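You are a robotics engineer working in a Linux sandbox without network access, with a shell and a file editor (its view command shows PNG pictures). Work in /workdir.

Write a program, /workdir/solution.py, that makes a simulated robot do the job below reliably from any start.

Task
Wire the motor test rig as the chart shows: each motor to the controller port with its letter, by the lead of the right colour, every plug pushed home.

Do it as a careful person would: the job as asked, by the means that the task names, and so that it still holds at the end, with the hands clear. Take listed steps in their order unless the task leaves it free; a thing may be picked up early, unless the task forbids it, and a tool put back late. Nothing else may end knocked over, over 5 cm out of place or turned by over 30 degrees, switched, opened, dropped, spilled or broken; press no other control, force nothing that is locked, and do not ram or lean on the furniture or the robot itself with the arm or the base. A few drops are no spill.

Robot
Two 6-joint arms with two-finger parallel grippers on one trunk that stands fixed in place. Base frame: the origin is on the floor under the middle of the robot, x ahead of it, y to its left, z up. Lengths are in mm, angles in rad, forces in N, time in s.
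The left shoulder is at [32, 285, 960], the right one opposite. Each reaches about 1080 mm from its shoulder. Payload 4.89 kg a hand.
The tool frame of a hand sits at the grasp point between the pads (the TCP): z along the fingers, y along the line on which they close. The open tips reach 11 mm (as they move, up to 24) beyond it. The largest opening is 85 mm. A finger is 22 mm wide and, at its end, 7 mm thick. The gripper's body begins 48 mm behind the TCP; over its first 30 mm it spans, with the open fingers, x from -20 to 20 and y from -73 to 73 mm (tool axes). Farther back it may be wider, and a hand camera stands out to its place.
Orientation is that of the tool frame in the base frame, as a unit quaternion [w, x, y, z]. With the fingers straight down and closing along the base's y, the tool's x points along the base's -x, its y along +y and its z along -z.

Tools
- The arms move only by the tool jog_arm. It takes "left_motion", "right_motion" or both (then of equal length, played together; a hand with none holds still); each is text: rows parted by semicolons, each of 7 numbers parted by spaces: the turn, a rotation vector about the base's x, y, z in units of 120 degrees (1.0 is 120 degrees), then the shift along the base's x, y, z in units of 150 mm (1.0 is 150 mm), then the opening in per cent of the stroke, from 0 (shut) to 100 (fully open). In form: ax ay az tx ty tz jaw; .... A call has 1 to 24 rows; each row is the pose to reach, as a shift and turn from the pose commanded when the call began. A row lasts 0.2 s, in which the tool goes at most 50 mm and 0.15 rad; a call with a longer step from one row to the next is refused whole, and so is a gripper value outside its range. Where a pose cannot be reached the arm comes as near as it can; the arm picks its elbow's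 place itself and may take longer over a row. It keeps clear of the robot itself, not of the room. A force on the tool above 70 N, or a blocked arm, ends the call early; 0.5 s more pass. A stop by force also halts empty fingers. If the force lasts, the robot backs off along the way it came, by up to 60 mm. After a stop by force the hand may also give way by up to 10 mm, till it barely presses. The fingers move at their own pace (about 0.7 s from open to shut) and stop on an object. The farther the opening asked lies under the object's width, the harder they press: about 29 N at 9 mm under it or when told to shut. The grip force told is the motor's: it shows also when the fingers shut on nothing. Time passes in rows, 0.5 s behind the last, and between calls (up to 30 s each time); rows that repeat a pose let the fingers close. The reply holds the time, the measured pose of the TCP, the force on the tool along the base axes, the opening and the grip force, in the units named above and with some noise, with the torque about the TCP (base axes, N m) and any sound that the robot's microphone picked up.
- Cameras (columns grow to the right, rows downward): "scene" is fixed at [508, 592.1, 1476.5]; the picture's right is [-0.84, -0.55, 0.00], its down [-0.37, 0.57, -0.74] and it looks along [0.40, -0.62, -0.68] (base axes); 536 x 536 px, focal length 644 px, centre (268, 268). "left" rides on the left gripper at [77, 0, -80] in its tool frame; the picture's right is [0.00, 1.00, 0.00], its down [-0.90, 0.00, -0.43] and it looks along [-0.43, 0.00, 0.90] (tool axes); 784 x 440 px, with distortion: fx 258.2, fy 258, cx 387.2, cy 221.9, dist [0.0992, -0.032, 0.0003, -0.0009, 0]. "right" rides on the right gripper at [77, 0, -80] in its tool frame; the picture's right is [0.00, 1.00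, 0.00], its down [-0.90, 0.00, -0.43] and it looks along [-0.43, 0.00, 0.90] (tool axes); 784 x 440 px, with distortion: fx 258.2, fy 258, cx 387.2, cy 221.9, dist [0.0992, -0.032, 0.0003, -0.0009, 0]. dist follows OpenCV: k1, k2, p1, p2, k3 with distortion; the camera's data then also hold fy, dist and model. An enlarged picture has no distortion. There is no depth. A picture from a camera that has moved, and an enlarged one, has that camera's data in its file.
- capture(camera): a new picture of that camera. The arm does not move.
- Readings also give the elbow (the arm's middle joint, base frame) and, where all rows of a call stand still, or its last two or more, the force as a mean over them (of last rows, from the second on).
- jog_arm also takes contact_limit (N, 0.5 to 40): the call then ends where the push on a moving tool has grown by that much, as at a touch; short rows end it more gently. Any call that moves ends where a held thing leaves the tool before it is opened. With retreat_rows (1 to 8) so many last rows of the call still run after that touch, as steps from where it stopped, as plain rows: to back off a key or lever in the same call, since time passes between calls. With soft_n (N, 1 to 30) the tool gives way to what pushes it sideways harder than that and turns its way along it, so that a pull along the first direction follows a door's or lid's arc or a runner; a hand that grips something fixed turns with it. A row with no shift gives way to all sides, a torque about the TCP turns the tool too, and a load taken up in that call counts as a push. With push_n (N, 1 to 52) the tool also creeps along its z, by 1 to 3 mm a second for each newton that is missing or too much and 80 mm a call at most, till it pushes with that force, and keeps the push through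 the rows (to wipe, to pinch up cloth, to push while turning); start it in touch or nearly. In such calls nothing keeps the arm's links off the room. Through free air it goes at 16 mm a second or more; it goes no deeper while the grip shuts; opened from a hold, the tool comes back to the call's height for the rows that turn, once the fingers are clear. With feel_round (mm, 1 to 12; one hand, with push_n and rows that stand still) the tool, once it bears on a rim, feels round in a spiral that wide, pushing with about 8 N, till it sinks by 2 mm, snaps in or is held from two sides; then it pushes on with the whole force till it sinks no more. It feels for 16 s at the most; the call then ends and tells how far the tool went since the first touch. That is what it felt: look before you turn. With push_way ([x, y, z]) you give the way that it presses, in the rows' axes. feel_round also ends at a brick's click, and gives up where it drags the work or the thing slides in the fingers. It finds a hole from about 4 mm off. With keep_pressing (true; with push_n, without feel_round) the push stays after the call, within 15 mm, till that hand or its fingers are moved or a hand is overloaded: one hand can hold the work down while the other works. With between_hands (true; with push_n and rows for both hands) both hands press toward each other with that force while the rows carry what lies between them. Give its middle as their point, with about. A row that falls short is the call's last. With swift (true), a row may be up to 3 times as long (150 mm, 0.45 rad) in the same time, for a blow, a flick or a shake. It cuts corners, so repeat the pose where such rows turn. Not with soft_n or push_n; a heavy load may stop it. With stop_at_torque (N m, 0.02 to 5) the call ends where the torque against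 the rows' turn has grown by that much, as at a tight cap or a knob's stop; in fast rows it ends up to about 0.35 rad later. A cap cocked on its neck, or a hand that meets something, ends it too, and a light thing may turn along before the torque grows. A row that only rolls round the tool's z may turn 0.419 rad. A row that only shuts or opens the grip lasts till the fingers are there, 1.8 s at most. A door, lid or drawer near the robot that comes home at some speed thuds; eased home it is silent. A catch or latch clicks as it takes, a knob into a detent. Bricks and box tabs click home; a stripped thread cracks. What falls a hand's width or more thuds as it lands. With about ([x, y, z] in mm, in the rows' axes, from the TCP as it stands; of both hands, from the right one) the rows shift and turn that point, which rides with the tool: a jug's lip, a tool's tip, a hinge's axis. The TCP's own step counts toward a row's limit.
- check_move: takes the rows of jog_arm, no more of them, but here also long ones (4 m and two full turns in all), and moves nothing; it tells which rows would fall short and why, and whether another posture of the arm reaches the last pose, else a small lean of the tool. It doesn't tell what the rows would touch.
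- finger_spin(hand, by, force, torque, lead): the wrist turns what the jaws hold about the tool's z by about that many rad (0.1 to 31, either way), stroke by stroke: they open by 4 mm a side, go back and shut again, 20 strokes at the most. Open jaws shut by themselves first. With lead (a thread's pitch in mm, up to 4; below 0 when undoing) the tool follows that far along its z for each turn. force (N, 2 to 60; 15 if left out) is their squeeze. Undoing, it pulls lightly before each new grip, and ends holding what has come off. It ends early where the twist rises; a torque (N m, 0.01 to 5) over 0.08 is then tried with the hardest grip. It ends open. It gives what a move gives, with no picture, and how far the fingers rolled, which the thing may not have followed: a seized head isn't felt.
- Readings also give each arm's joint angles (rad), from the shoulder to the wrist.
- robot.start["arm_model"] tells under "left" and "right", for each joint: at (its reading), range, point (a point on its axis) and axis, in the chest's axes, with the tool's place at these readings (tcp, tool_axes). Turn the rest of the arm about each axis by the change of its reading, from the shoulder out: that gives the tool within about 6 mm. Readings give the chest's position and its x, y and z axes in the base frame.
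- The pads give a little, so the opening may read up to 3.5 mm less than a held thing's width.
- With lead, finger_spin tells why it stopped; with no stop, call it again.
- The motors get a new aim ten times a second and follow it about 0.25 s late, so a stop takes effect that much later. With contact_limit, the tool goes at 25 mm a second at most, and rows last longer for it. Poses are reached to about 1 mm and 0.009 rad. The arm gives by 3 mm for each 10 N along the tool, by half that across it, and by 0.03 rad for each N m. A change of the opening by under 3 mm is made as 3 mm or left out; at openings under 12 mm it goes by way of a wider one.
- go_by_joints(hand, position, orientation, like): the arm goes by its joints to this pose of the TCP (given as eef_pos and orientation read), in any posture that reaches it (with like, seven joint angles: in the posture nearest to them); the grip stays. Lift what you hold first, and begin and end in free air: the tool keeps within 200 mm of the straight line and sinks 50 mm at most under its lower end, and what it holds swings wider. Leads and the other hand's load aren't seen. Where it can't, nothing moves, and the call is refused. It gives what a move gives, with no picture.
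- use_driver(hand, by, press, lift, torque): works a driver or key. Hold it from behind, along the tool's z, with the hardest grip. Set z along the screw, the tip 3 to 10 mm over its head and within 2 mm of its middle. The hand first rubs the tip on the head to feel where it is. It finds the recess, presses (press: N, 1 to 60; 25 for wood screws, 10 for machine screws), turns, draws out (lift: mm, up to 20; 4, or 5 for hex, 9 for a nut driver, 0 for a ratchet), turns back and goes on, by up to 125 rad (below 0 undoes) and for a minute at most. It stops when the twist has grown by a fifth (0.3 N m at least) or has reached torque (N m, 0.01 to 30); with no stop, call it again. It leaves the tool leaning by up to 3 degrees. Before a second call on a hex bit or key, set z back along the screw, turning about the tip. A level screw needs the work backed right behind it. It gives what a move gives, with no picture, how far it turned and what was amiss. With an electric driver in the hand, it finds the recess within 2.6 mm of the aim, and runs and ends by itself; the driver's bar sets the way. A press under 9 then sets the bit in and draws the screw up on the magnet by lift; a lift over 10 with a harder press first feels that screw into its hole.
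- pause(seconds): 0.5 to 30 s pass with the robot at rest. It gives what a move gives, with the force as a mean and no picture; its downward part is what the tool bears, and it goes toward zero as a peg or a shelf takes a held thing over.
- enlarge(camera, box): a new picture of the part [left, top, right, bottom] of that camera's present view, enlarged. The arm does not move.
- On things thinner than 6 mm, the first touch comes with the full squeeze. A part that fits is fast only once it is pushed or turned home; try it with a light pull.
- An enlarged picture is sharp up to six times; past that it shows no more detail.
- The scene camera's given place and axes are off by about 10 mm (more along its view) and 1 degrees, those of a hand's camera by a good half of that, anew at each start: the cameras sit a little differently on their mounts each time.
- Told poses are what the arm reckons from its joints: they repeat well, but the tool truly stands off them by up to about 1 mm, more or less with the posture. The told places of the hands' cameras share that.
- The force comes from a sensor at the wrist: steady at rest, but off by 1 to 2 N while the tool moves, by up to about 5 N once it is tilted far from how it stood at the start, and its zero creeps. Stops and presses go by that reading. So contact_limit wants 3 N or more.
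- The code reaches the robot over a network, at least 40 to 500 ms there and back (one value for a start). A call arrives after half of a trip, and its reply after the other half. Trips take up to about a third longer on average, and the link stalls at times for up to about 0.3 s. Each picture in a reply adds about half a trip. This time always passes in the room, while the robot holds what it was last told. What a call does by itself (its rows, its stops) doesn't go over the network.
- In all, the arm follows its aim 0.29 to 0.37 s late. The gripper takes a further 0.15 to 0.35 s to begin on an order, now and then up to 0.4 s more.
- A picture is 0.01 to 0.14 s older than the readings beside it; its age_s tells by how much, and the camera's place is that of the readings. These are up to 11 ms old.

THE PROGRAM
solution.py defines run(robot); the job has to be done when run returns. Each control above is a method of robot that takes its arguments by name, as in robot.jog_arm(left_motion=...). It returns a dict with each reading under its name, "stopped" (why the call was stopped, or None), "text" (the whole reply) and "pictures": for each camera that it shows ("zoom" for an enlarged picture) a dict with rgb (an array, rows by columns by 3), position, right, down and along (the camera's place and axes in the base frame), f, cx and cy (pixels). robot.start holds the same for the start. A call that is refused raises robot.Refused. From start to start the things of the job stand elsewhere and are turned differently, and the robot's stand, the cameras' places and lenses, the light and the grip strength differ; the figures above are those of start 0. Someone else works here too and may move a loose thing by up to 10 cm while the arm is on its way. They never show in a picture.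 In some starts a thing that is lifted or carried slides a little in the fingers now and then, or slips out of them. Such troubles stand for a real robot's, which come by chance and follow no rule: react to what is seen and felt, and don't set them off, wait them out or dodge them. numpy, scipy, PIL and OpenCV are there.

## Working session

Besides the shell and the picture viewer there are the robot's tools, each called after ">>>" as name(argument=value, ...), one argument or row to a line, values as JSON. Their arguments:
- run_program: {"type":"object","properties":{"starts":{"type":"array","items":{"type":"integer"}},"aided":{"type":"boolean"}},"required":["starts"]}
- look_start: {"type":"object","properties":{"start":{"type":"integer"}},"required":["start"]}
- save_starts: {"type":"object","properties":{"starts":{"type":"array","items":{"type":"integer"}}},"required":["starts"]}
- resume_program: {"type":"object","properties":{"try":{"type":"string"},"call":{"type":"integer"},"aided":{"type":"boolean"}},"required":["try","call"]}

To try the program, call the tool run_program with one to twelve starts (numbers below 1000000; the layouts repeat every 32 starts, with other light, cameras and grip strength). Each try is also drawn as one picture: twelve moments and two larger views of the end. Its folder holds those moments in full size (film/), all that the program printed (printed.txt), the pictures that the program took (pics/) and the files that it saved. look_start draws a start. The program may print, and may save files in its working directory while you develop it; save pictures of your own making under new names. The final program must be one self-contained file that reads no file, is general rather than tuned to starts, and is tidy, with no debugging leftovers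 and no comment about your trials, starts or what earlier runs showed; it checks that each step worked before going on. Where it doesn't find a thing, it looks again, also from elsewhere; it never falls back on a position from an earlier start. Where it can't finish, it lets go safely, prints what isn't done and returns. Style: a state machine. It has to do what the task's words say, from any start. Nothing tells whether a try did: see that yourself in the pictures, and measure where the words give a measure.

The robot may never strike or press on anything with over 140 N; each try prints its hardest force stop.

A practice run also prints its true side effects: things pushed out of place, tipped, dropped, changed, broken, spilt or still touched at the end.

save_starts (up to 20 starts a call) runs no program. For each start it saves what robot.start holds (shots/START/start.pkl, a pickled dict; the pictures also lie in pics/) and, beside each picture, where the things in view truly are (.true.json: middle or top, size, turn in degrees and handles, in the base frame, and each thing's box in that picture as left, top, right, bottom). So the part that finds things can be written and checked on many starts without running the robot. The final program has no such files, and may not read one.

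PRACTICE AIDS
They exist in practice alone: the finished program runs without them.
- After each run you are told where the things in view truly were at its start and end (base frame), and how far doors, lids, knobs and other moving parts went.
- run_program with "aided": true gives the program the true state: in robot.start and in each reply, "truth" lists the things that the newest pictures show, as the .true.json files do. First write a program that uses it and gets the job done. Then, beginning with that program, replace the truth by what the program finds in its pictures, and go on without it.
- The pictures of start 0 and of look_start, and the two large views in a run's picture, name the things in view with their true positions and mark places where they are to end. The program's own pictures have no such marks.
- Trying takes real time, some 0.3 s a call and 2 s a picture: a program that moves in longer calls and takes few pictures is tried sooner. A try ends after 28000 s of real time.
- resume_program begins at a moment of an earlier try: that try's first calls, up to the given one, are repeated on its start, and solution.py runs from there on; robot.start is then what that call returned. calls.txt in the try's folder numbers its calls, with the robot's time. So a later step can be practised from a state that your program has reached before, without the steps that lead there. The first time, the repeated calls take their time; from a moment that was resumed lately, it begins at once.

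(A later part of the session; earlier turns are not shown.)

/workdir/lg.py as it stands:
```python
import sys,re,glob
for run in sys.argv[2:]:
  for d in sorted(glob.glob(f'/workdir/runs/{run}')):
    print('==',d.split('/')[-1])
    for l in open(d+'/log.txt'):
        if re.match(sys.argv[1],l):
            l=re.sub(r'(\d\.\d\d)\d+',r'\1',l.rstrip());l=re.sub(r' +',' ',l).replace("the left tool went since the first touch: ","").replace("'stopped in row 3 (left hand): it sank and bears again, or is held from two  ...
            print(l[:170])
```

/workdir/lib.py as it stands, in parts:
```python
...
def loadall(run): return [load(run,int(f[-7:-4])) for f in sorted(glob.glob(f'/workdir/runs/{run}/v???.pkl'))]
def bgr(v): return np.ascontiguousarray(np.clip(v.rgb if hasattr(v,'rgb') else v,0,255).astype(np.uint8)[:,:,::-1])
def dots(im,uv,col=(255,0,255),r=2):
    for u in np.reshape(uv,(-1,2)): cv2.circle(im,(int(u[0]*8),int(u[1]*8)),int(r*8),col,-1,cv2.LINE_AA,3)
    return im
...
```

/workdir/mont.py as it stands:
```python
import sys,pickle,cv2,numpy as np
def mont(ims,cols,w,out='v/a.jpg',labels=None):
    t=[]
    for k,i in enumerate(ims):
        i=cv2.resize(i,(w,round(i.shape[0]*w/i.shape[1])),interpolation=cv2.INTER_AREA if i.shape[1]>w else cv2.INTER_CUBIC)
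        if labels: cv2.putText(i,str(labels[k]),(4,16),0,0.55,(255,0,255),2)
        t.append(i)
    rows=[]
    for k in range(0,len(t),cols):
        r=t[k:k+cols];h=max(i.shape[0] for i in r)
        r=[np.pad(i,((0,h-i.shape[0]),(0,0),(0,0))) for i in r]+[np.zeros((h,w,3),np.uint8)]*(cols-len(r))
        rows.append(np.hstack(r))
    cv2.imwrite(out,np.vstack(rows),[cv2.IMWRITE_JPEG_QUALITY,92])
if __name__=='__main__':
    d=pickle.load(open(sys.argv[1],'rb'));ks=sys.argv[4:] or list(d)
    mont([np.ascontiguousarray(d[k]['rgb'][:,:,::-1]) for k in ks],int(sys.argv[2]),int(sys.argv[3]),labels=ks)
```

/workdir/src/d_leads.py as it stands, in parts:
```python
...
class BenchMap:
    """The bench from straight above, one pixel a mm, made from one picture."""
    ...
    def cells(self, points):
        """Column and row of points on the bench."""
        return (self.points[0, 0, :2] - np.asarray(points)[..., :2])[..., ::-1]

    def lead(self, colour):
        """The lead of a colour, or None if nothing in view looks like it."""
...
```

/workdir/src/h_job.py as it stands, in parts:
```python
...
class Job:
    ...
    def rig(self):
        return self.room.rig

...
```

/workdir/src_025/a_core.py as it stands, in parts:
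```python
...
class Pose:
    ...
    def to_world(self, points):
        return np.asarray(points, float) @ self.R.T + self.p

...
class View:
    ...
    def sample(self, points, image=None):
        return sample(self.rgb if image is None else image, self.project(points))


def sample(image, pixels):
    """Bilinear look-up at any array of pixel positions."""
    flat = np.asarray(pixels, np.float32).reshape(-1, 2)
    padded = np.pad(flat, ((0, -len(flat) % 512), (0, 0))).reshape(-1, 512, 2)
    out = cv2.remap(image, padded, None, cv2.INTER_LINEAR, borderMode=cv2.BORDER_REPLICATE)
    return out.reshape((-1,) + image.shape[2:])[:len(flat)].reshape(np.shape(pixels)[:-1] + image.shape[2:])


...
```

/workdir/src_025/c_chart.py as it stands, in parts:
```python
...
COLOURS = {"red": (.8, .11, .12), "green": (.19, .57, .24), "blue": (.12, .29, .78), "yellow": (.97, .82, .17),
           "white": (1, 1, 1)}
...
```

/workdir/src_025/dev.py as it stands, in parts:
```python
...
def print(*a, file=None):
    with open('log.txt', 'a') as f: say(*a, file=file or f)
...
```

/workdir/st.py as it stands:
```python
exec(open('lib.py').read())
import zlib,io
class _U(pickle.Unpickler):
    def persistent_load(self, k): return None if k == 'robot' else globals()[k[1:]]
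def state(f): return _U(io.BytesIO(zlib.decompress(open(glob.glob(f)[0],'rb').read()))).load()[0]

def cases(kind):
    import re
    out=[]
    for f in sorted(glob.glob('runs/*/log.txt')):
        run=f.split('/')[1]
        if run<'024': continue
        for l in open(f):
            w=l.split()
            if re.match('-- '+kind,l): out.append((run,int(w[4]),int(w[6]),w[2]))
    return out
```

>>> run_program(
  starts=[0,1,5,8,14,15],
)

```text
start 0: the program ran to its end; ended at 73 s after 50 calls; force stops 0; side effects: mr red lead is still touched; picture: runs/026_start0/film.png
truly, at the start (base frame, mm): red lead middle [849.0, 46.0, 752.0]; red plug middle [941.0, 54.0, 755.0], turned -6.0 degrees; red plug middle [938.0, 20.0, 755.0], turned -6.0 degrees; green lead middle [857.0, -32.0, 752.0]; green plug middle [943.0, -70.0, 755.0], turned -43.0 degrees; green plug middle [924.0, -98.0, 755.0], turned -25.0 degrees; blue lead middle [720.0, -131.0, 752.0]; blue plug middle [813.0, -136.0, 755.0], turned -3.0 degrees; blue plug middle [805.0, -169.0, 755.0], turned -13.0 degrees; yellow lead middle [786.0, -221.0, 752.0]; yellow plug middle [879.0, -209.0, 755.0], turned 1.0 degrees; yellow plug middle [877.0, -243.0, 755.0], turned -5.0 degrees; white lead middle [732.0, -297.0, 752.0]; white plug middle [822.0, -273.0, 755.0], turned 4.0 degrees; white plug middle [824.0, -307.0, 755.0], turned 2.0 degrees; motor test rig middle [799.0, 178.0, 784.0], turned -82.0 degrees
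truly, at the end (base frame, mm): red lead middle [864.0, 23.0, 784.0]; red plug middle [941.0, 54.0, 755.0], turned -6.0 degrees; red plug middle [936.0, -41.0, 857.0], turned 83.0 degrees; green lead middle [857.0, -32.0, 752.0]; green plug middle [943.0, -70.0, 755.0], turned -43.0 degrees; green plug middle [924.0, -98.0, 755.0], turned -25.0 degrees; blue lead middle [720.0, -131.0, 752.0]; blue plug middle [813.0, -136.0, 755.0], turned -3.0 degrees; blue plug middle [805.0, -169.0, 755.0], turned -13.0 degrees; yellow lead middle [786.0, -221.0, 752.0]; yellow plug middle [879.0, -209.0, 755.0], turned 1.0 degrees; yellow plug middle [877.0, -243.0, 755.0], turned -5.0 degrees; white lead middle [732.0, -297.0, 752.0]; white plug middle [822.0, -273.0, 755.0], turned 4.0 degrees; white plug middle [824.0, -307.0, 755.0], turned 2.0 degrees; usb stick middle [1050.0, -20.0, 803.0], turned -90.0 degrees
[1.1, 2.3, 2.7, 3.3, 3.8, 3.9, 3.8, 4.3, 3.8, 3.5, 4.3, 4.2, 4.4, 4.9] 3.1

start 1: the program ran to its end; ended at 91 s after 48 calls; force stops 0; side effects: mr red lead is still touched; picture: runs/026_start1/film.png
truly, at the start (base frame, mm): red lead middle [800.0, 34.0, 752.0]; red plug middle [890.0, 11.0, 755.0], turned -150.0 degrees; red plug middle [876.0, -20.0, 755.0], turned -37.0 degrees; green lead middle [860.0, -54.0, 752.0]; green plug middle [949.0, -25.0, 755.0], turned -1.0 degrees; green plug middle [954.0, -59.0, 755.0], turned 16.0 degrees; blue lead middle [932.0, -141.0, 752.0]; blue plug middle [1025.0, -142.0, 755.0], turned -11.0 degrees; blue plug middle [1018.0, -176.0, 755.0], turned -8.0 degrees; yellow lead middle [794.0, -205.0, 752.0]; yellow plug middle [887.0, -210.0, 755.0], turned -10.0 degrees; yellow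 plug middle [879.0, -243.0, 755.0], turned -16.0 degrees; white lead middle [870.0, -270.0, 752.0]; white plug middle [964.0, -270.0, 755.0], turned -17.0 degrees; white plug middle [958.0, -303.0, 755.0], turned -4.0 degrees; motor test rig middle [824.0, 196.0, 784.0], turned -100.0 degrees
truly, at the end (base frame, mm): red lead middle [808.0, -57.0, 840.0]; red plug middle [896.0, -27.0, 760.0], turned -130.0 degrees; red plug middle [845.0, -128.0, 919.0], turned 116.0 degrees; green lead middle [861.0, -55.0, 752.0]; green plug middle [949.0, -25.0, 755.0], turned 10.0 degrees; green plug middle [954.0, -59.0, 755.0], turned 12.0 degrees; blue lead middle [932.0, -141.0, 752.0]; blue plug middle [1025.0, -142.0, 755.0], turned -11.0 degrees; blue plug middle [1018.0, -176.0, 755.0], turned -8.0 degrees; yellow lead middle [794.0, -205.0, 752.0]; yellow plug middle [887.0, -210.0, 755.0], turned -10.0 degrees; yellow plug middle [879.0, -243.0, 755.0], turned -16.0 degrees; white lead middle [870.0, -270.0, 752.0]; white plug middle [964.0, -270.0, 755.0], turned -17.0 degrees; white plug middle [958.0, -303.0, 755.0], turned -4.0 degrees; usb stick middle [1050.0, -20.0, 803.0], turned -90.0 degrees
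[0.7, 1.8, 2.3, 2.9, 2.7, 3.8, 4.0, 1.2, 0.8, 1.2, 0.9, 0.7, 0.8, 1.9] 3.2

start 5: the program ran to its end; ended at 69 s after 48 calls; force stops 0; side effects: mr red lead is still touched; picture: runs/026_start5/film.png
truly, at the start (base frame, mm): red lead middle [909.0, 151.0, 752.0]; red plug middle [1001.0, 140.0, 755.0], turned 120.0 degrees; red plug middle [991.0, 108.0, 755.0], turned -16.0 degrees; green lead middle [937.0, 18.0, 752.0]; green plug middle [1030.0, 27.0, 755.0], turned -11.0 degrees; green plug middle [1027.0, -7.0, 755.0], turned 2.0 degrees; blue lead middle [944.0, -100.0, 752.0]; blue plug middle [1035.0, -82.0, 755.0], turned 0.0 degrees; blue plug middle [1035.0, -116.0, 755.0], turned 4.0 degrees; yellow lead middle [820.0, -209.0, 752.0]; yellow plug middle [899.0, -159.0, 755.0], turned 21.0 degrees; yellow plug middle [911.0, -191.0, 755.0], turned 24.0 degrees; white lead middle [905.0, -249.0, 752.0]; white plug middle [992.0, -217.0, 755.0], turned -5.0 degrees; white plug middle [998.0, -250.0, 755.0], turned 15.0 degrees; motor test rig middle [854.0, 232.0, 784.0], turned -98.0 degrees
truly, at the end (base frame, mm): red lead middle [908.0, 66.0, 834.0]; red plug middle [973.0, 23.0, 929.0], turned -130.0 degrees; red plug middle [929.0, 34.0, 761.0], turned 53.0 degrees; green lead middle [937.0, 15.0, 752.0]; green plug middle [1030.0, 26.0, 755.0], turned 9.0 degrees; green plug middle [1027.0, -7.0, 755.0], turned -2.0 degrees; blue lead middle [944.0, -100.0, 752.0]; blue plug middle [1035.0, -82.0, 755.0], turned 0.0 degrees; blue plug middle [1035.0, -116.0, 755.0], turned 4.0 degrees; yellow lead middle [820.0, -209.0, 752.0]; yellow plug middle [899.0, -159.0, 755.0], turned 21.0 degrees; yellow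 plug middle [911.0, -191.0, 755.0], turned 24.0 degrees; white lead middle [905.0, -249.0, 752.0]; white plug middle [992.0, -217.0, 755.0], turned -5.0 degrees; white plug middle [998.0, -250.0, 755.0], turned 15.0 degrees; usb stick middle [1100.0, 30.0, 803.0], turned -90.0 degrees
[9.3, 8.6, 8.1, 7.5, 6.8, 7.4, 7.7, 7.7, 7.5, 7.6, 8.4, 6.9, 8.9, 6.8] 2.4

start 8: the program ran to its end; ended at 71 s after 48 calls; force stops 0; side effects: mr red lead is still touched; picture: runs/026_start8/film.png
truly, at the start (base frame, mm): red lead middle [787.0, 115.0, 752.0]; red plug middle [875.0, 143.0, 755.0], turned 39.0 degrees; red plug middle [879.0, 110.0, 755.0], turned 11.0 degrees; green lead middle [752.0, -4.0, 752.0]; green plug middle [838.0, 32.0, 755.0], turned 5.0 degrees; green plug middle [845.0, -2.0, 755.0], turned 18.0 degrees; blue lead middle [850.0, -64.0, 752.0]; blue plug middle [942.0, -77.0, 755.0], turned -18.0 degrees; blue plug middle [931.0, -109.0, 755.0], turned -15.0 degrees; yellow lead middle [787.0, -125.0, 752.0]; yellow plug middle [876.0, -154.0, 755.0], turned -25.0 degrees; yellow plug middle [860.0, -184.0, 755.0], turned -30.0 degrees; white lead middle [820.0, -222.0, 752.0]; white plug middle [913.0, -219.0, 755.0], turned -15.0 degrees; white plug middle [908.0, -252.0, 755.0], turned -2.0 degrees; motor test rig middle [715.0, 235.0, 784.0], turned -80.0 degrees
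truly, at the end (base frame, mm): red lead middle [823.0, 52.0, 837.0]; red plug middle [819.0, 166.0, 761.0], turned -31.0 degrees; red plug middle [895.0, -5.0, 924.0], turned 124.0 degrees; green lead middle [752.0, -4.0, 752.0]; green plug middle [838.0, 32.0, 755.0], turned 5.0 degrees; green plug middle [845.0, -2.0, 755.0], turned 18.0 degrees; blue lead middle [850.0, -64.0, 752.0]; blue plug middle [942.0, -77.0, 755.0], turned -18.0 degrees; blue plug middle [931.0, -109.0, 755.0], turned -15.0 degrees; yellow lead middle [787.0, -125.0, 752.0]; yellow plug middle [876.0, -154.0, 755.0], turned -25.0 degrees; yellow plug middle [860.0, -184.0, 755.0], turned -30.0 degrees; white lead middle [820.0, -222.0, 752.0]; white plug middle [913.0, -219.0, 755.0], turned -15.0 degrees; white plug middle [908.0, -252.0, 755.0], turned -2.0 degrees; usb stick middle [950.0, 30.0, 803.0], turned -90.0 degrees
[1.6, 3.1, 4.0, 5.0, 5.2, 5.8, 5.7, 6.5, 6.1, 8.6, 10.0, 9.5, 8.8, 9.2] 2.8

start 14: the program ran to its end; ended at 80 s after 48 calls; force stops 0; side effects: mr red lead is still touched; picture: runs/026_start14/film.png
truly, at the start (base frame, mm): red lead middle [793.0, 83.0, 752.0]; red plug middle [879.0, 49.0, 755.0], turned -57.0 degrees; red plug middle [861.0, 20.0, 755.0], turned -32.0 degrees; green lead middle [840.0, -70.0, 752.0]; green plug middle [927.0, -40.0, 755.0], turned 11.0 degrees; green plug middle [934.0, -73.0, 755.0], turned 13.0 degrees; blue lead middle [726.0, -126.0, 752.0]; blue plug middle [816.0, -101.0, 755.0], turned 26.0 degrees; blue plug middle [819.0, -135.0, 755.0], turned -4.0 degrees; yellow lead middle [838.0, -158.0, 752.0]; yellow plug middle [934.0, -157.0, 755.0], turned -18.0 degrees; yellow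 plug middle [918.0, -186.0, 755.0], turned -45.0 degrees; white lead middle [680.0, -283.0, 752.0]; white plug middle [750.0, -221.0, 755.0], turned 24.0 degrees; white plug middle [768.0, -250.0, 755.0], turned 37.0 degrees; motor test rig middle [763.0, 243.0, 784.0], turned -78.0 degrees
truly, at the end (base frame, mm): red lead middle [806.0, -38.0, 875.0]; red plug middle [851.0, -33.0, 762.0], turned -166.0 degrees; red plug middle [882.0, -96.0, 921.0], turned -145.0 degrees; green lead middle [840.0, -70.0, 752.0]; green plug middle [927.0, -40.0, 755.0], turned 11.0 degrees; green plug middle [934.0, -73.0, 755.0], turned 13.0 degrees; blue lead middle [726.0, -126.0, 752.0]; blue plug middle [816.0, -101.0, 755.0], turned 26.0 degrees; blue plug middle [819.0, -135.0, 755.0], turned -4.0 degrees; yellow lead middle [838.0, -158.0, 752.0]; yellow plug middle [934.0, -157.0, 755.0], turned -18.0 degrees; yellow plug middle [918.0, -186.0, 755.0], turned -45.0 degrees; white lead middle [680.0, -283.0, 752.0]; white plug middle [750.0, -221.0, 755.0], turned 24.0 degrees; white plug middle [768.0, -250.0, 755.0], turned 37.0 degrees; usb stick middle [1000.0, 30.0, 803.0], turned -90.0 degrees
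[5.5, 5.9, 7.8, 7.7, 6.3, 5.5, 2.1, 1.8, 1.5, 1.8, 1.6, 1.6, 1.7, 1.5] 2.7

start 15: the program ran to its end; ended at 76 s after 48 calls; force stops 0; side effects: mr red lead is still touched; picture: runs/026_start15/film.png
truly, at the start (base frame, mm): red lead middle [884.0, 33.0, 752.0]; red plug middle [971.0, 3.0, 755.0], turned -32.0 degrees; red plug middle [955.0, -27.0, 755.0], turned -35.0 degrees; green lead middle [843.0, -56.0, 752.0]; green plug middle [934.0, -77.0, 755.0], turned -31.0 degrees; green plug middle [920.0, -108.0, 755.0], turned -15.0 degrees; blue lead middle [970.0, -216.0, 752.0]; blue plug middle [1059.0, -189.0, 755.0], turned 10.0 degrees; blue plug middle [1062.0, -223.0, 755.0], turned 17.0 degrees; yellow lead middle [851.0, -233.0, 753.0]; yellow plug middle [931.0, -180.0, 755.0], turned 18.0 degrees; yellow plug middle [946.0, -228.0, 755.0], turned -165.0 degrees; white lead middle [754.0, -325.0, 752.0]; white plug middle [847.0, -314.0, 755.0], turned -10.0 degrees; white plug middle [845.0, -348.0, 755.0], turned 3.0 degrees; motor test rig middle [805.0, 152.0, 784.0], turned -104.0 degrees
truly, at the end (base frame, mm): red lead middle [861.0, -39.0, 829.0]; red plug middle [915.0, -89.0, 860.0], turned 167.0 degrees; red plug middle [914.0, -70.0, 758.0], turned 62.0 degrees; green lead middle [844.0, -59.0, 752.0]; green plug middle [933.0, -89.0, 755.0], turned -31.0 degrees; green plug middle [921.0, -108.0, 755.0], turned 89.0 degrees; blue lead middle [970.0, -216.0, 752.0]; blue plug middle [1059.0, -189.0, 755.0], turned 10.0 degrees; blue plug middle [1062.0, -223.0, 755.0], turned 17.0 degrees; yellow lead middle [851.0, -233.0, 753.0]; yellow plug middle [931.0, -180.0, 755.0], turned 18.0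 degrees; yellow plug middle [946.0, -228.0, 755.0], turned -165.0 degrees; white lead middle [754.0, -325.0, 752.0]; white plug middle [847.0, -314.0, 755.0], turned -10.0 degrees; white plug middle [845.0, -348.0, 755.0], turned 3.0 degrees; usb stick middle [1050.0, -70.0, 803.0], turned -90.0 degrees
[4.5, 5.9, 5.7, 6.4, 5.6, 6.2, 6.3, 7.4, 6.1, 5.5, 4.6, 0.4, 0.7, 0.6] 1.9
```

```bash
cd /workdir && python3 lg.py '^(\{|touch|gap|\d+ )' '026_start0' '026_start5' 026_start8 | cut -c1-130; python3 - <<'E'
import glob,cv2
from mont import mont
fs=[f for s in (0,5,8,15) for f in sorted(glob.glob(f'runs/026_start{s}/peek_*.jpg'))]
mont([cv2.imread(f) for f in fs],4,430,labels=[f[9:17]+f[-10:-4] for f in fs])
E
```

```text
== 026_start0
{'green': (False, 249, set(), {'white'}, 355), 'yellow': (False, 86, set(), {'white'}, 110), 'red': (True, 97, set(), {'white'}, 1
touch 1.56 -0.47 lean 10.00 [-0.6 0.1 0.9] [ 117.24 -166.77 2. ]
gap 3.1 [-0.2 0.1 0.3]
0 False [-0.7 -0.1 -0.9] 3.1 []
1 False [-1.7 0.6 -1.5] 3.1 []
2 False [-1.9 1.1 -1.6] 3.1 []
3 False [-1.6 1.6 -2.4] 3.1 []
4 False [-2.1 1.6 -2.8] 3.1 []
5 False [-2.4 1.4 -2.8] 3.1 []
6 False [-2.2 1.6 -2.7] 3.1 []
7 False [-2.2 1.9 -3.2] 3.1 []
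8 False [-2.1 1.1 -3. ] 3.1 []
9 False [-1.5 1.4 -2.8] 3.1 []
10 False [-2.1 1.9 -3.3] 3.1 []
11 False [-1.6 1.7 -3.5] 3.1 []
12 False [-1.9 1.9 -3.5] 3.1 []
13 False [-2. 2. -4.] 3.1 []
== 026_start5
{'green': (False, 252, set(), {'white'}, 318), 'yellow': (False, 64, set(), {'white'}, 98), 'red': (True, 41, set(), {'white'}, 88
touch 1.74 -0.49 lean 10.00 [-0.6 0. 1.1] [142.97 -59.64 2. ]
gap 2.4 [ 0.3 -0.3 1. ]
0 False [-5.9 4.3 -5.8] 2.4 []
1 False [-3.9 3.8 -6.7] 2.4 []
2 False [-2.2 3.4 -7. ] 2.4 []
3 False [-2.4 2.5 -6.6] 2.4 []
4 False [-2. 1.9 -6.2] 2.4 []
5 False [-1.9 2.4 -6.7] 2.4 []
6 False [-1.7 2.3 -7.2] 2.4 []
7 False [-1.3 1.9 -7.3] 2.4 []
8 False [-1.1 2.1 -7.1] 2.4 []
9 False [-1.5 2.1 -7.2] 2.4 []
10 False [-1.2 2.4 -8. ] 2.4 []
11 False [-1.5 1.7 -6.5] 2.4 []
12 False [-1.3 2.7 -8.4] 2.4 []
13 False [-1. 1.4 -6.6] 2.4 []
== 026_start8
{'green': (False, 266, set(), {'white'}, 329), 'yellow': (False, 149, set(), {'white'}, 351), 'red': (True, 118, set(), {'white'},
touch 1.15 -0.52 lean 0.0 [ 0.2 -0.7 2.9] [ 127.17 -149.33 2. ]
gap 3.1 [ 0. -0.2 1.3]
0 False [-0.9 -0.2 -1.3] 3.1 []
1 False [-2. 0.2 -2.3] 3.1 []
2 False [-2.7 1.1 -2.7] 3.1 []
3 False [-3.5 1.8 -3.1] 3.1 []
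4 False [-2.5 2.1 -4.1] 3.1 []
5 False [-2.2 2.4 -4.8] 3.1 []
6 False [-1.1 2.4 -5. ] 3.1 []
7 False [-1.9 2.6 -5.6] 3.1 []
8 False [-1.8 2.9 -5.1] 3.1 []
9 False [-1.4 3.7 -7.6] 2.8 []
10 False [-2.2 5.1 -8.3] 2.8 []
11 False [-1.8 4.8 -8. ] 2.8 []
12 False [-1. 4.6 -7.4] 2.8 []
13 False [-2. 4.4 -7.8] 2.8 []
```

View /workdir/v/a.jpg

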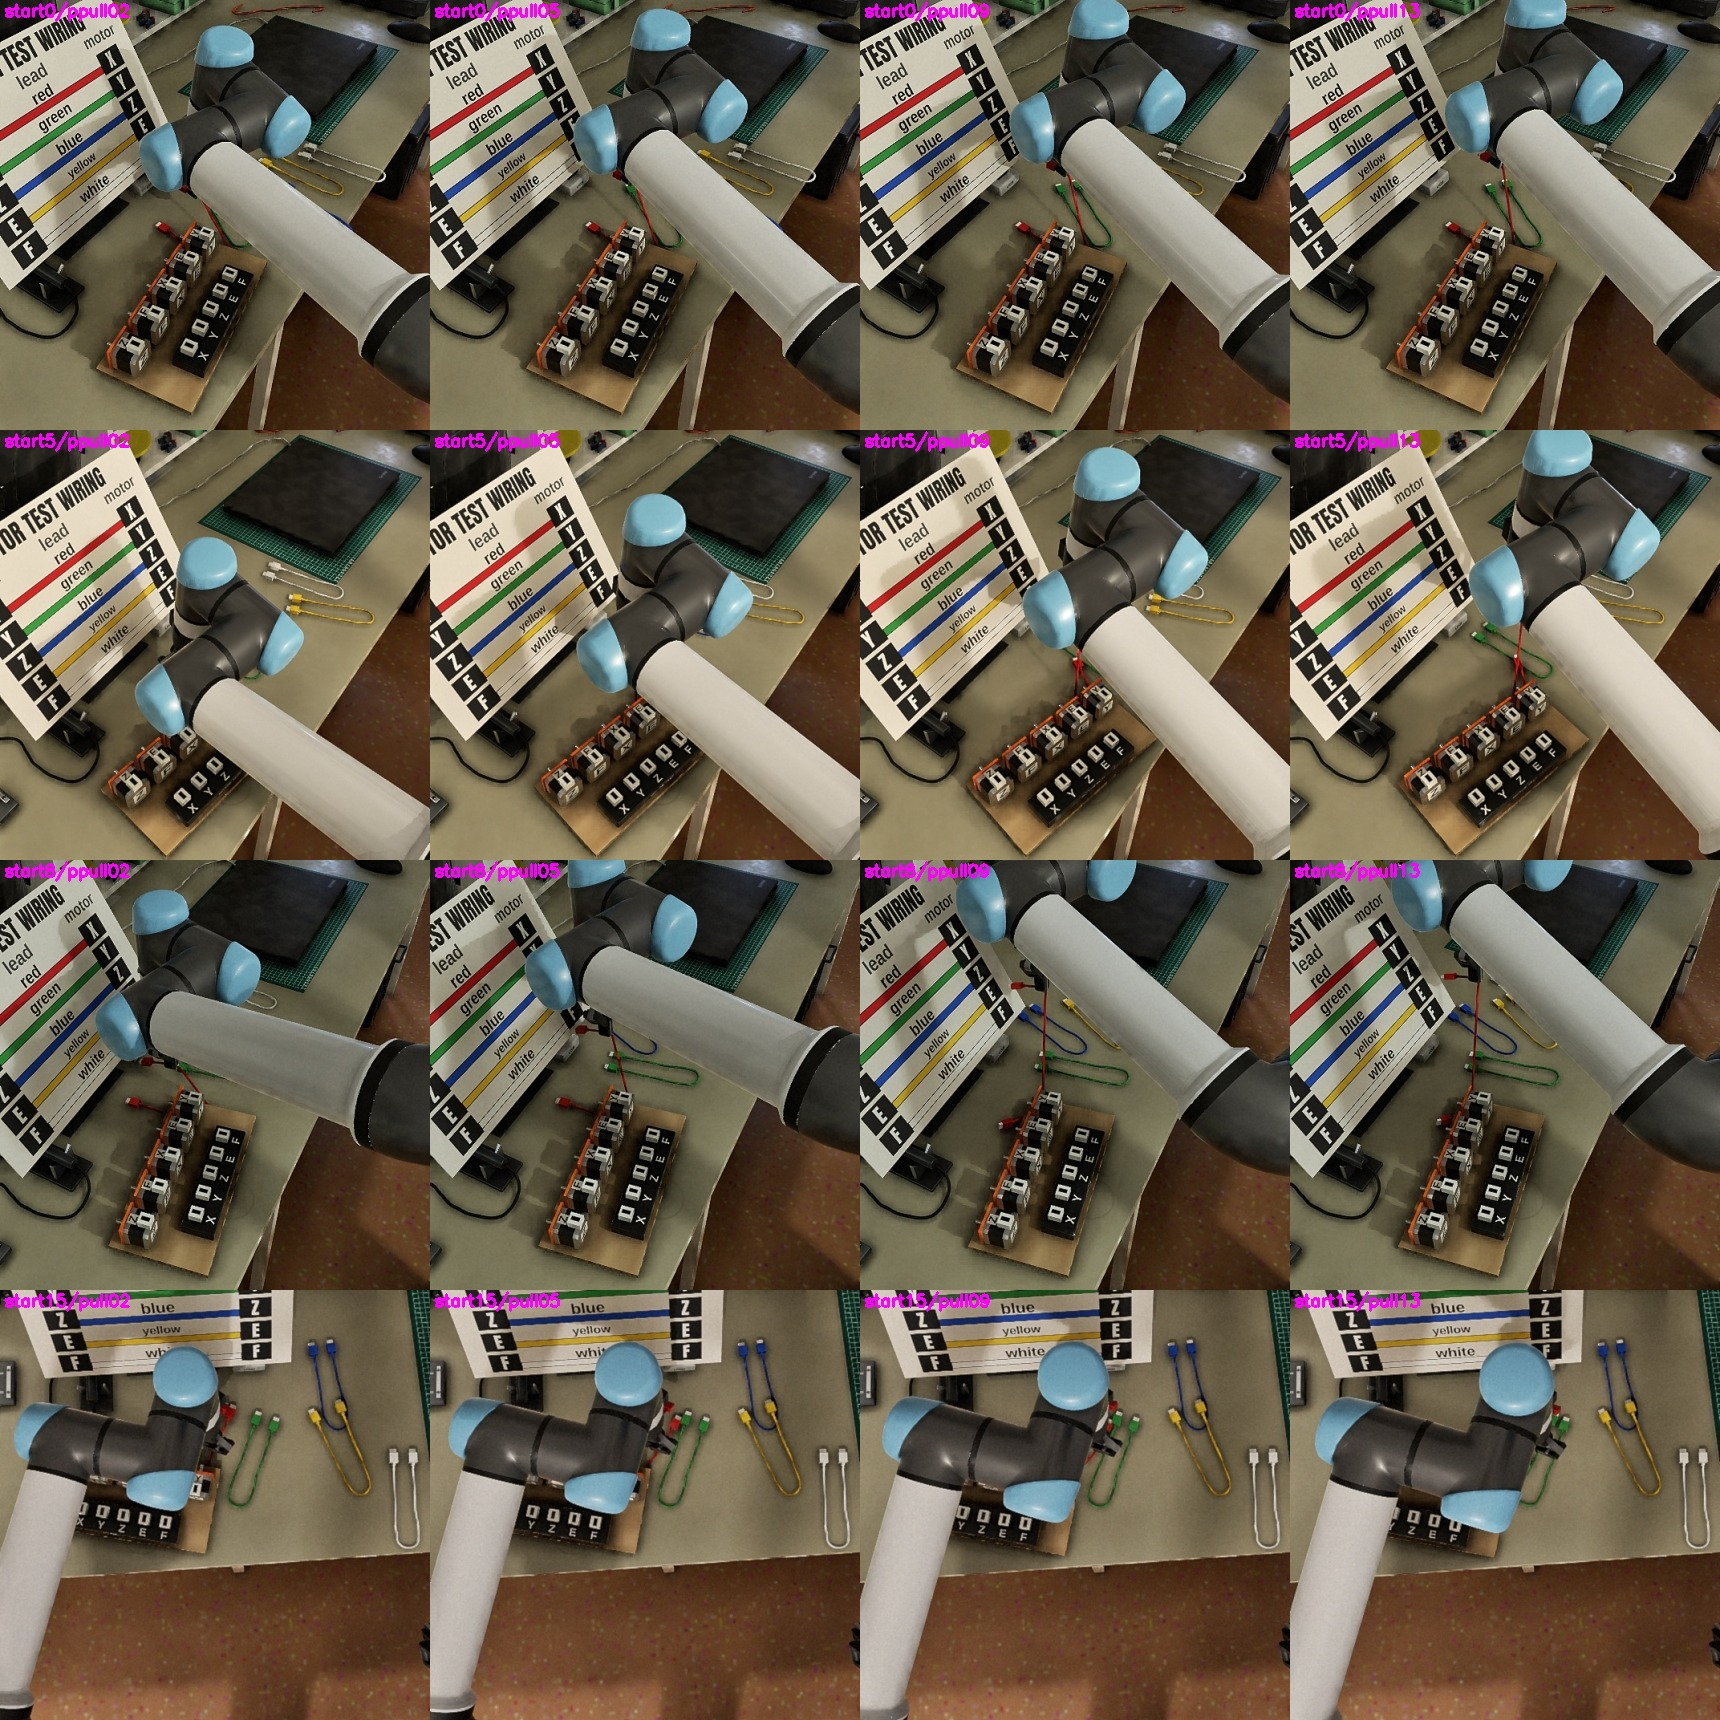

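```bash
cd /workdir && tail -n 16 runs/026_start0/moves.txt | cut -c1-220; tail -n 3 runs/026_start8/moves.txt | cut -c1-220;  tail -n 5 runs/026_start15/moves.txt | cut -c1-220; python3 lg.py '^(\{)' '026_start*' | cut -c1-250; grep -h "^{" runs/026_start*/log.txt | cut -c90-260
```

```text
#30 51.9 rt54 go<move<grip_cord<run left 1 [906.6  23.3 777.4] [906.6  23.3 776.7] F [-0.5  0.   0.5] gap 15.1   
#31 53.6 rt58 jaws<grip_cord<run<<module> left 3 [906.6  23.3 777.4] [906.6  23.3 777.4] F [-0.2  0.1  0.3] gap 3.1   
#32 55.2 rt63 feel<run<<module><_run_code left 4 [908.1  12.4 794.1] [907.3  11.8 794. ] F [-0.9  0.  -0.6] gap 3.1 {'contact_limit': 35}  
#33 56.8 rt67 feel<run<<module><_run_code left 4 [909.6   1.4 810.7] [908.7   1.1 809.9] F [-1.9  0.7 -1.2] gap 3.1 {'contact_limit': 35}  
#34 58.4 rt71 feel<run<<module><_run_code left 4 [911.1  -9.5 827.4] [910.4  -8.7 827. ] F [-2.1  1.2 -1.3] gap 3.1 {'contact_limit': 35}  
#37 60.4 rt78 feel<run<<module><_run_code left 4 [912.6 -20.5 844.1] [910.4 -19.5 842.8] F [-1.8  1.7 -2.1] gap 3.1 {'contact_limit': 35}  
#38 61.4 rt81 feel<run<<module><_run_code left 4 [914.1 -31.4 860.8] [910.6 -20.2 843.9] F [-2.3  1.7 -2.5] gap 3.1 {'contact_limit': 35}  
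#39 62.5 rt84 feel<run<<module><_run_code left 4 [915.6 -42.4 877.4] [909.6 -22.  847.2] F [-2.6  1.5 -2.5] gap 3.1 {'contact_limit': 35}  
#41 63.9 rt87 feel<run<<module><_run_code left 4 [917.2 -53.3 894.1] [908.9 -24.  851.8] F [-2.4  1.7 -2.4] gap 3.1 {'contact_limit': 35}  
#42 65.1 rt90 feel<run<<module><_run_code left 4 [918.7 -64.3 910.8] [908.1 -25.9 855.2] F [-2.4  2.  -2.9] gap 3.1 {'contact_limit': 35}  
#43 66.3 rt93 feel<run<<module><_run_code left 4 [920.2 -75.2 927.4] [907.4 -28.  859.3] F [-2.3  1.2 -2.7] gap 3.1 {'contact_limit': 35}  
#44 67.4 rt96 feel<run<<module><_run_code left 4 [921.7 -86.1 944.1] [907.  -30.4 863.8] F [-1.7  1.5 -2.5] gap 3.1 {'contact_limit': 35}  
#46 68.9 rt100 feel<run<<module><_run_code left 4 [923.2 -97.1 960.8] [905.7 -31.6 867.5] F [-2.3  2.  -3. ] gap 3.1 {'contact_limit': 35}  
#47 70.1 rt103 feel<run<<module><_run_code left 4 [ 924.7 -108.   977.5] [905.2 -33.6 871.5] F [-1.8  1.8 -3.2] gap 3.1 {'contact_limit': 35}  
#48 71.2 rt106 feel<run<<module><_run_code left 4 [ 926.2 -119.   994.1] [904.4 -35.6 875.6] F [-2.1  2.  -3.2] gap 3.1 {'contact_limit': 35}  
#49 72.4 rt109 feel<run<<module><_run_code left 4 [ 927.7 -129.9 1010.8] [903.7 -37.6 878.8] F [-2.2  2.1 -3.7] gap 3.1 {'contact_limit': 35}  
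#45 68.2 rt101 feel<run<<module><_run_code left 4 [851.8 -27.8 975.4] [847.4  -8.7 946. ] F [-1.8  4.6 -6.7] gap 2.8 {'contact_limit': 35}  
#46 69.4 rt104 feel<run<<module><_run_code left 4 [853.6 -38.7 992. ] [845.8 -11.  949.8] F [-1.   4.4 -6.1] gap 2.8 {'contact_limit': 35}  
#47 70.5 rt107 feel<run<<module><_run_code left 4 [ 855.5  -49.6 1008.7] [845.  -12.2 953.6] F [-2.   4.2 -6.5] gap 2.8 {'contact_limit': 35}  
#42 69.6 rt102 feel<run<<module><_run_code left 4 [866.4 -55.8 941.1] [863.4 -20.6 891.6] F [-1.1  2.  -4.9] gap 2.3 {'contact_limit': 35}  
#44 71.3 rt107 feel<run<<module><_run_code left 4 [863.8 -66.5 957.8] [860.9 -24.9 900.1] F [-1.1  1.4 -4.2] gap 2.3 {'contact_limit': 35}  
#45 72.8 rt111 feel<run<<module><_run_code left 4 [861.2 -77.2 974.5] [857.6 -29.2 910.9] F [-0.3  0.4  0. ] gap 1.9 {'contact_limit': 35}  
#46 74.2 rt114 feel<run<<module><_run_code left 4 [858.6 -88.  991.1] [855.1 -33.5 918.3] F [ 0.1  0.2 -0.1] gap 1.9 {'contact_limit': 35}  
#47 75.6 rt118 feel<run<<module><_run_code left 4 [ 856.   -98.7 1007.8] [851.6 -38.3 924.9] F [0.1 0.1 0.1] gap 1.9 {'contact_limit': 35}  
== 026_start0
{'green': (False, 249, set(), {'white'}, 355), 'yellow': (False, 86, set(), {'white'}, 110), 'red': (True, 97, set(), {'white'}, 115), 'white': None, 'blue': None}
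== 026_start1
{'green': (False, 233, set(), {'white', 'red'}, 318), 'yellow': (False, 136, set(), {'white'}, 319), 'red': (False, 64, set(), {'white', 'green'}, 146), 'white': (False, 
== 026_start14
{'green': (False, 226, set(), {'blue', 'white'}, 321), 'yellow': (False, 170, set(), {'blue', 'white'}, 186), 'red': (True, 218, set(), {'white'}, 220), 'white': (False, 
== 026_start15
{'green': (False, 249, set(), {'white'}, 336), 'yellow': (False, 123, set(), {'white', 'blue'}, 326), 'red': (True, 143, set(), {'white'}, 182), 'white': (False, 97, set(
== 026_start5
{'green': (False, 252, set(), {'white'}, 318), 'yellow': (False, 64, set(), {'white'}, 98), 'red': (True, 41, set(), {'white'}, 88), 'white': (False, 139, set(), set(), 1
== 026_start8
{'green': (False, 266, set(), {'white'}, 329), 'yellow': (False, 149, set(), {'white'}, 351), 'red': (True, 118, set(), {'white'}, 89), 'white': (False, 150, set(), set()
0), 'red': (True, 97, set(), {'white'}, 115), 'white': None, 'blue': None}
te'}, 319), 'red': (False, 64, set(), {'white', 'green'}, 146), 'white': (False, 240, set(), {'yellow'}, 181), 'blue': (False, 224, set(), {'white'}, 317)}
ue', 'white'}, 186), 'red': (True, 218, set(), {'white'}, 220), 'white': (False, 131, set(), set(), 165), 'blue': (False, 132, {'white'}, {'green', 'white', 'yellow'}, 165
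lue'}, 326), 'red': (True, 143, set(), {'white'}, 182), 'white': (False, 97, set(), set(), 98), 'blue': None}
), 'red': (True, 41, set(), {'white'}, 88), 'white': (False, 139, set(), set(), 140), 'blue': (False, 226, set(), {'white'}, 307)}
51), 'red': (True, 118, set(), {'white'}, 89), 'white': (False, 150, set(), set(), 164), 'blue': (False, 239, set(), {'white'}, 316)}
```

```bash
cd /workdir && cat > k13.py <<'E'
exec(open('st.py').read())
import sys
ims=[];labels=[]
def bench_pic(b,v,leads):
    im=bgr(v.sample(b.points));im[~b.seen]//=2
    for c,l in leads.items():
        if l: dots(im,b.cells(l.spots),[int(255*x) for x in COLOURS[c]] if c!='green' and c!='white' else (255,0,255),.6)
    return im
if __name__=='__main__':
  for s in (0,1,5,8,14,15):
    j=state(f'runs/026_start{s}/state_*_choose_lead.bin');v=[v for v in loadall(f'026_start{s}') if v.tag=='look_from'][-1]
    b=BenchMap(v,j.rig.to_world([110,-190,0]),j.rig);leads={c:b.lead(c) for c in COLOURS}
    print(s,{c:l and (l.pinned,round(l.score)) for c,l in leads.items()})
    im=bench_pic(b,v,leads);ims+=[im[80:440,180:540],cv2.cvtColor((b.maps['red']*255).astype(np.uint8),8)[80:440,180:540]];labels+=[s,s]
  mont(ims,4,440,labels=labels)
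E
python3 k13.py
```

```text
0 {'red': (True, 97), 'green': (False, 249), 'blue': None, 'yellow': (False, 86), 'white': None}
1 {'red': (False, 64), 'green': (False, 233), 'blue': (False, 224), 'yellow': (False, 136), 'white': (False, 240)}
5 {'red': (True, 41), 'green': (False, 252), 'blue': (False, 226), 'yellow': (False, 64), 'white': (False, 139)}
8 {'red': (True, 118), 'green': (False, 266), 'blue': (False, 239), 'yellow': (False, 149), 'white': (False, 150)}
14 {'red': (True, 218), 'green': (False, 226), 'blue': (False, 132), 'yellow': (False, 170), 'white': (False, 131)}
15 {'red': (True, 143), 'green': (False, 249), 'blue': None, 'yellow': (False, 123), 'white': (False, 97)}
```

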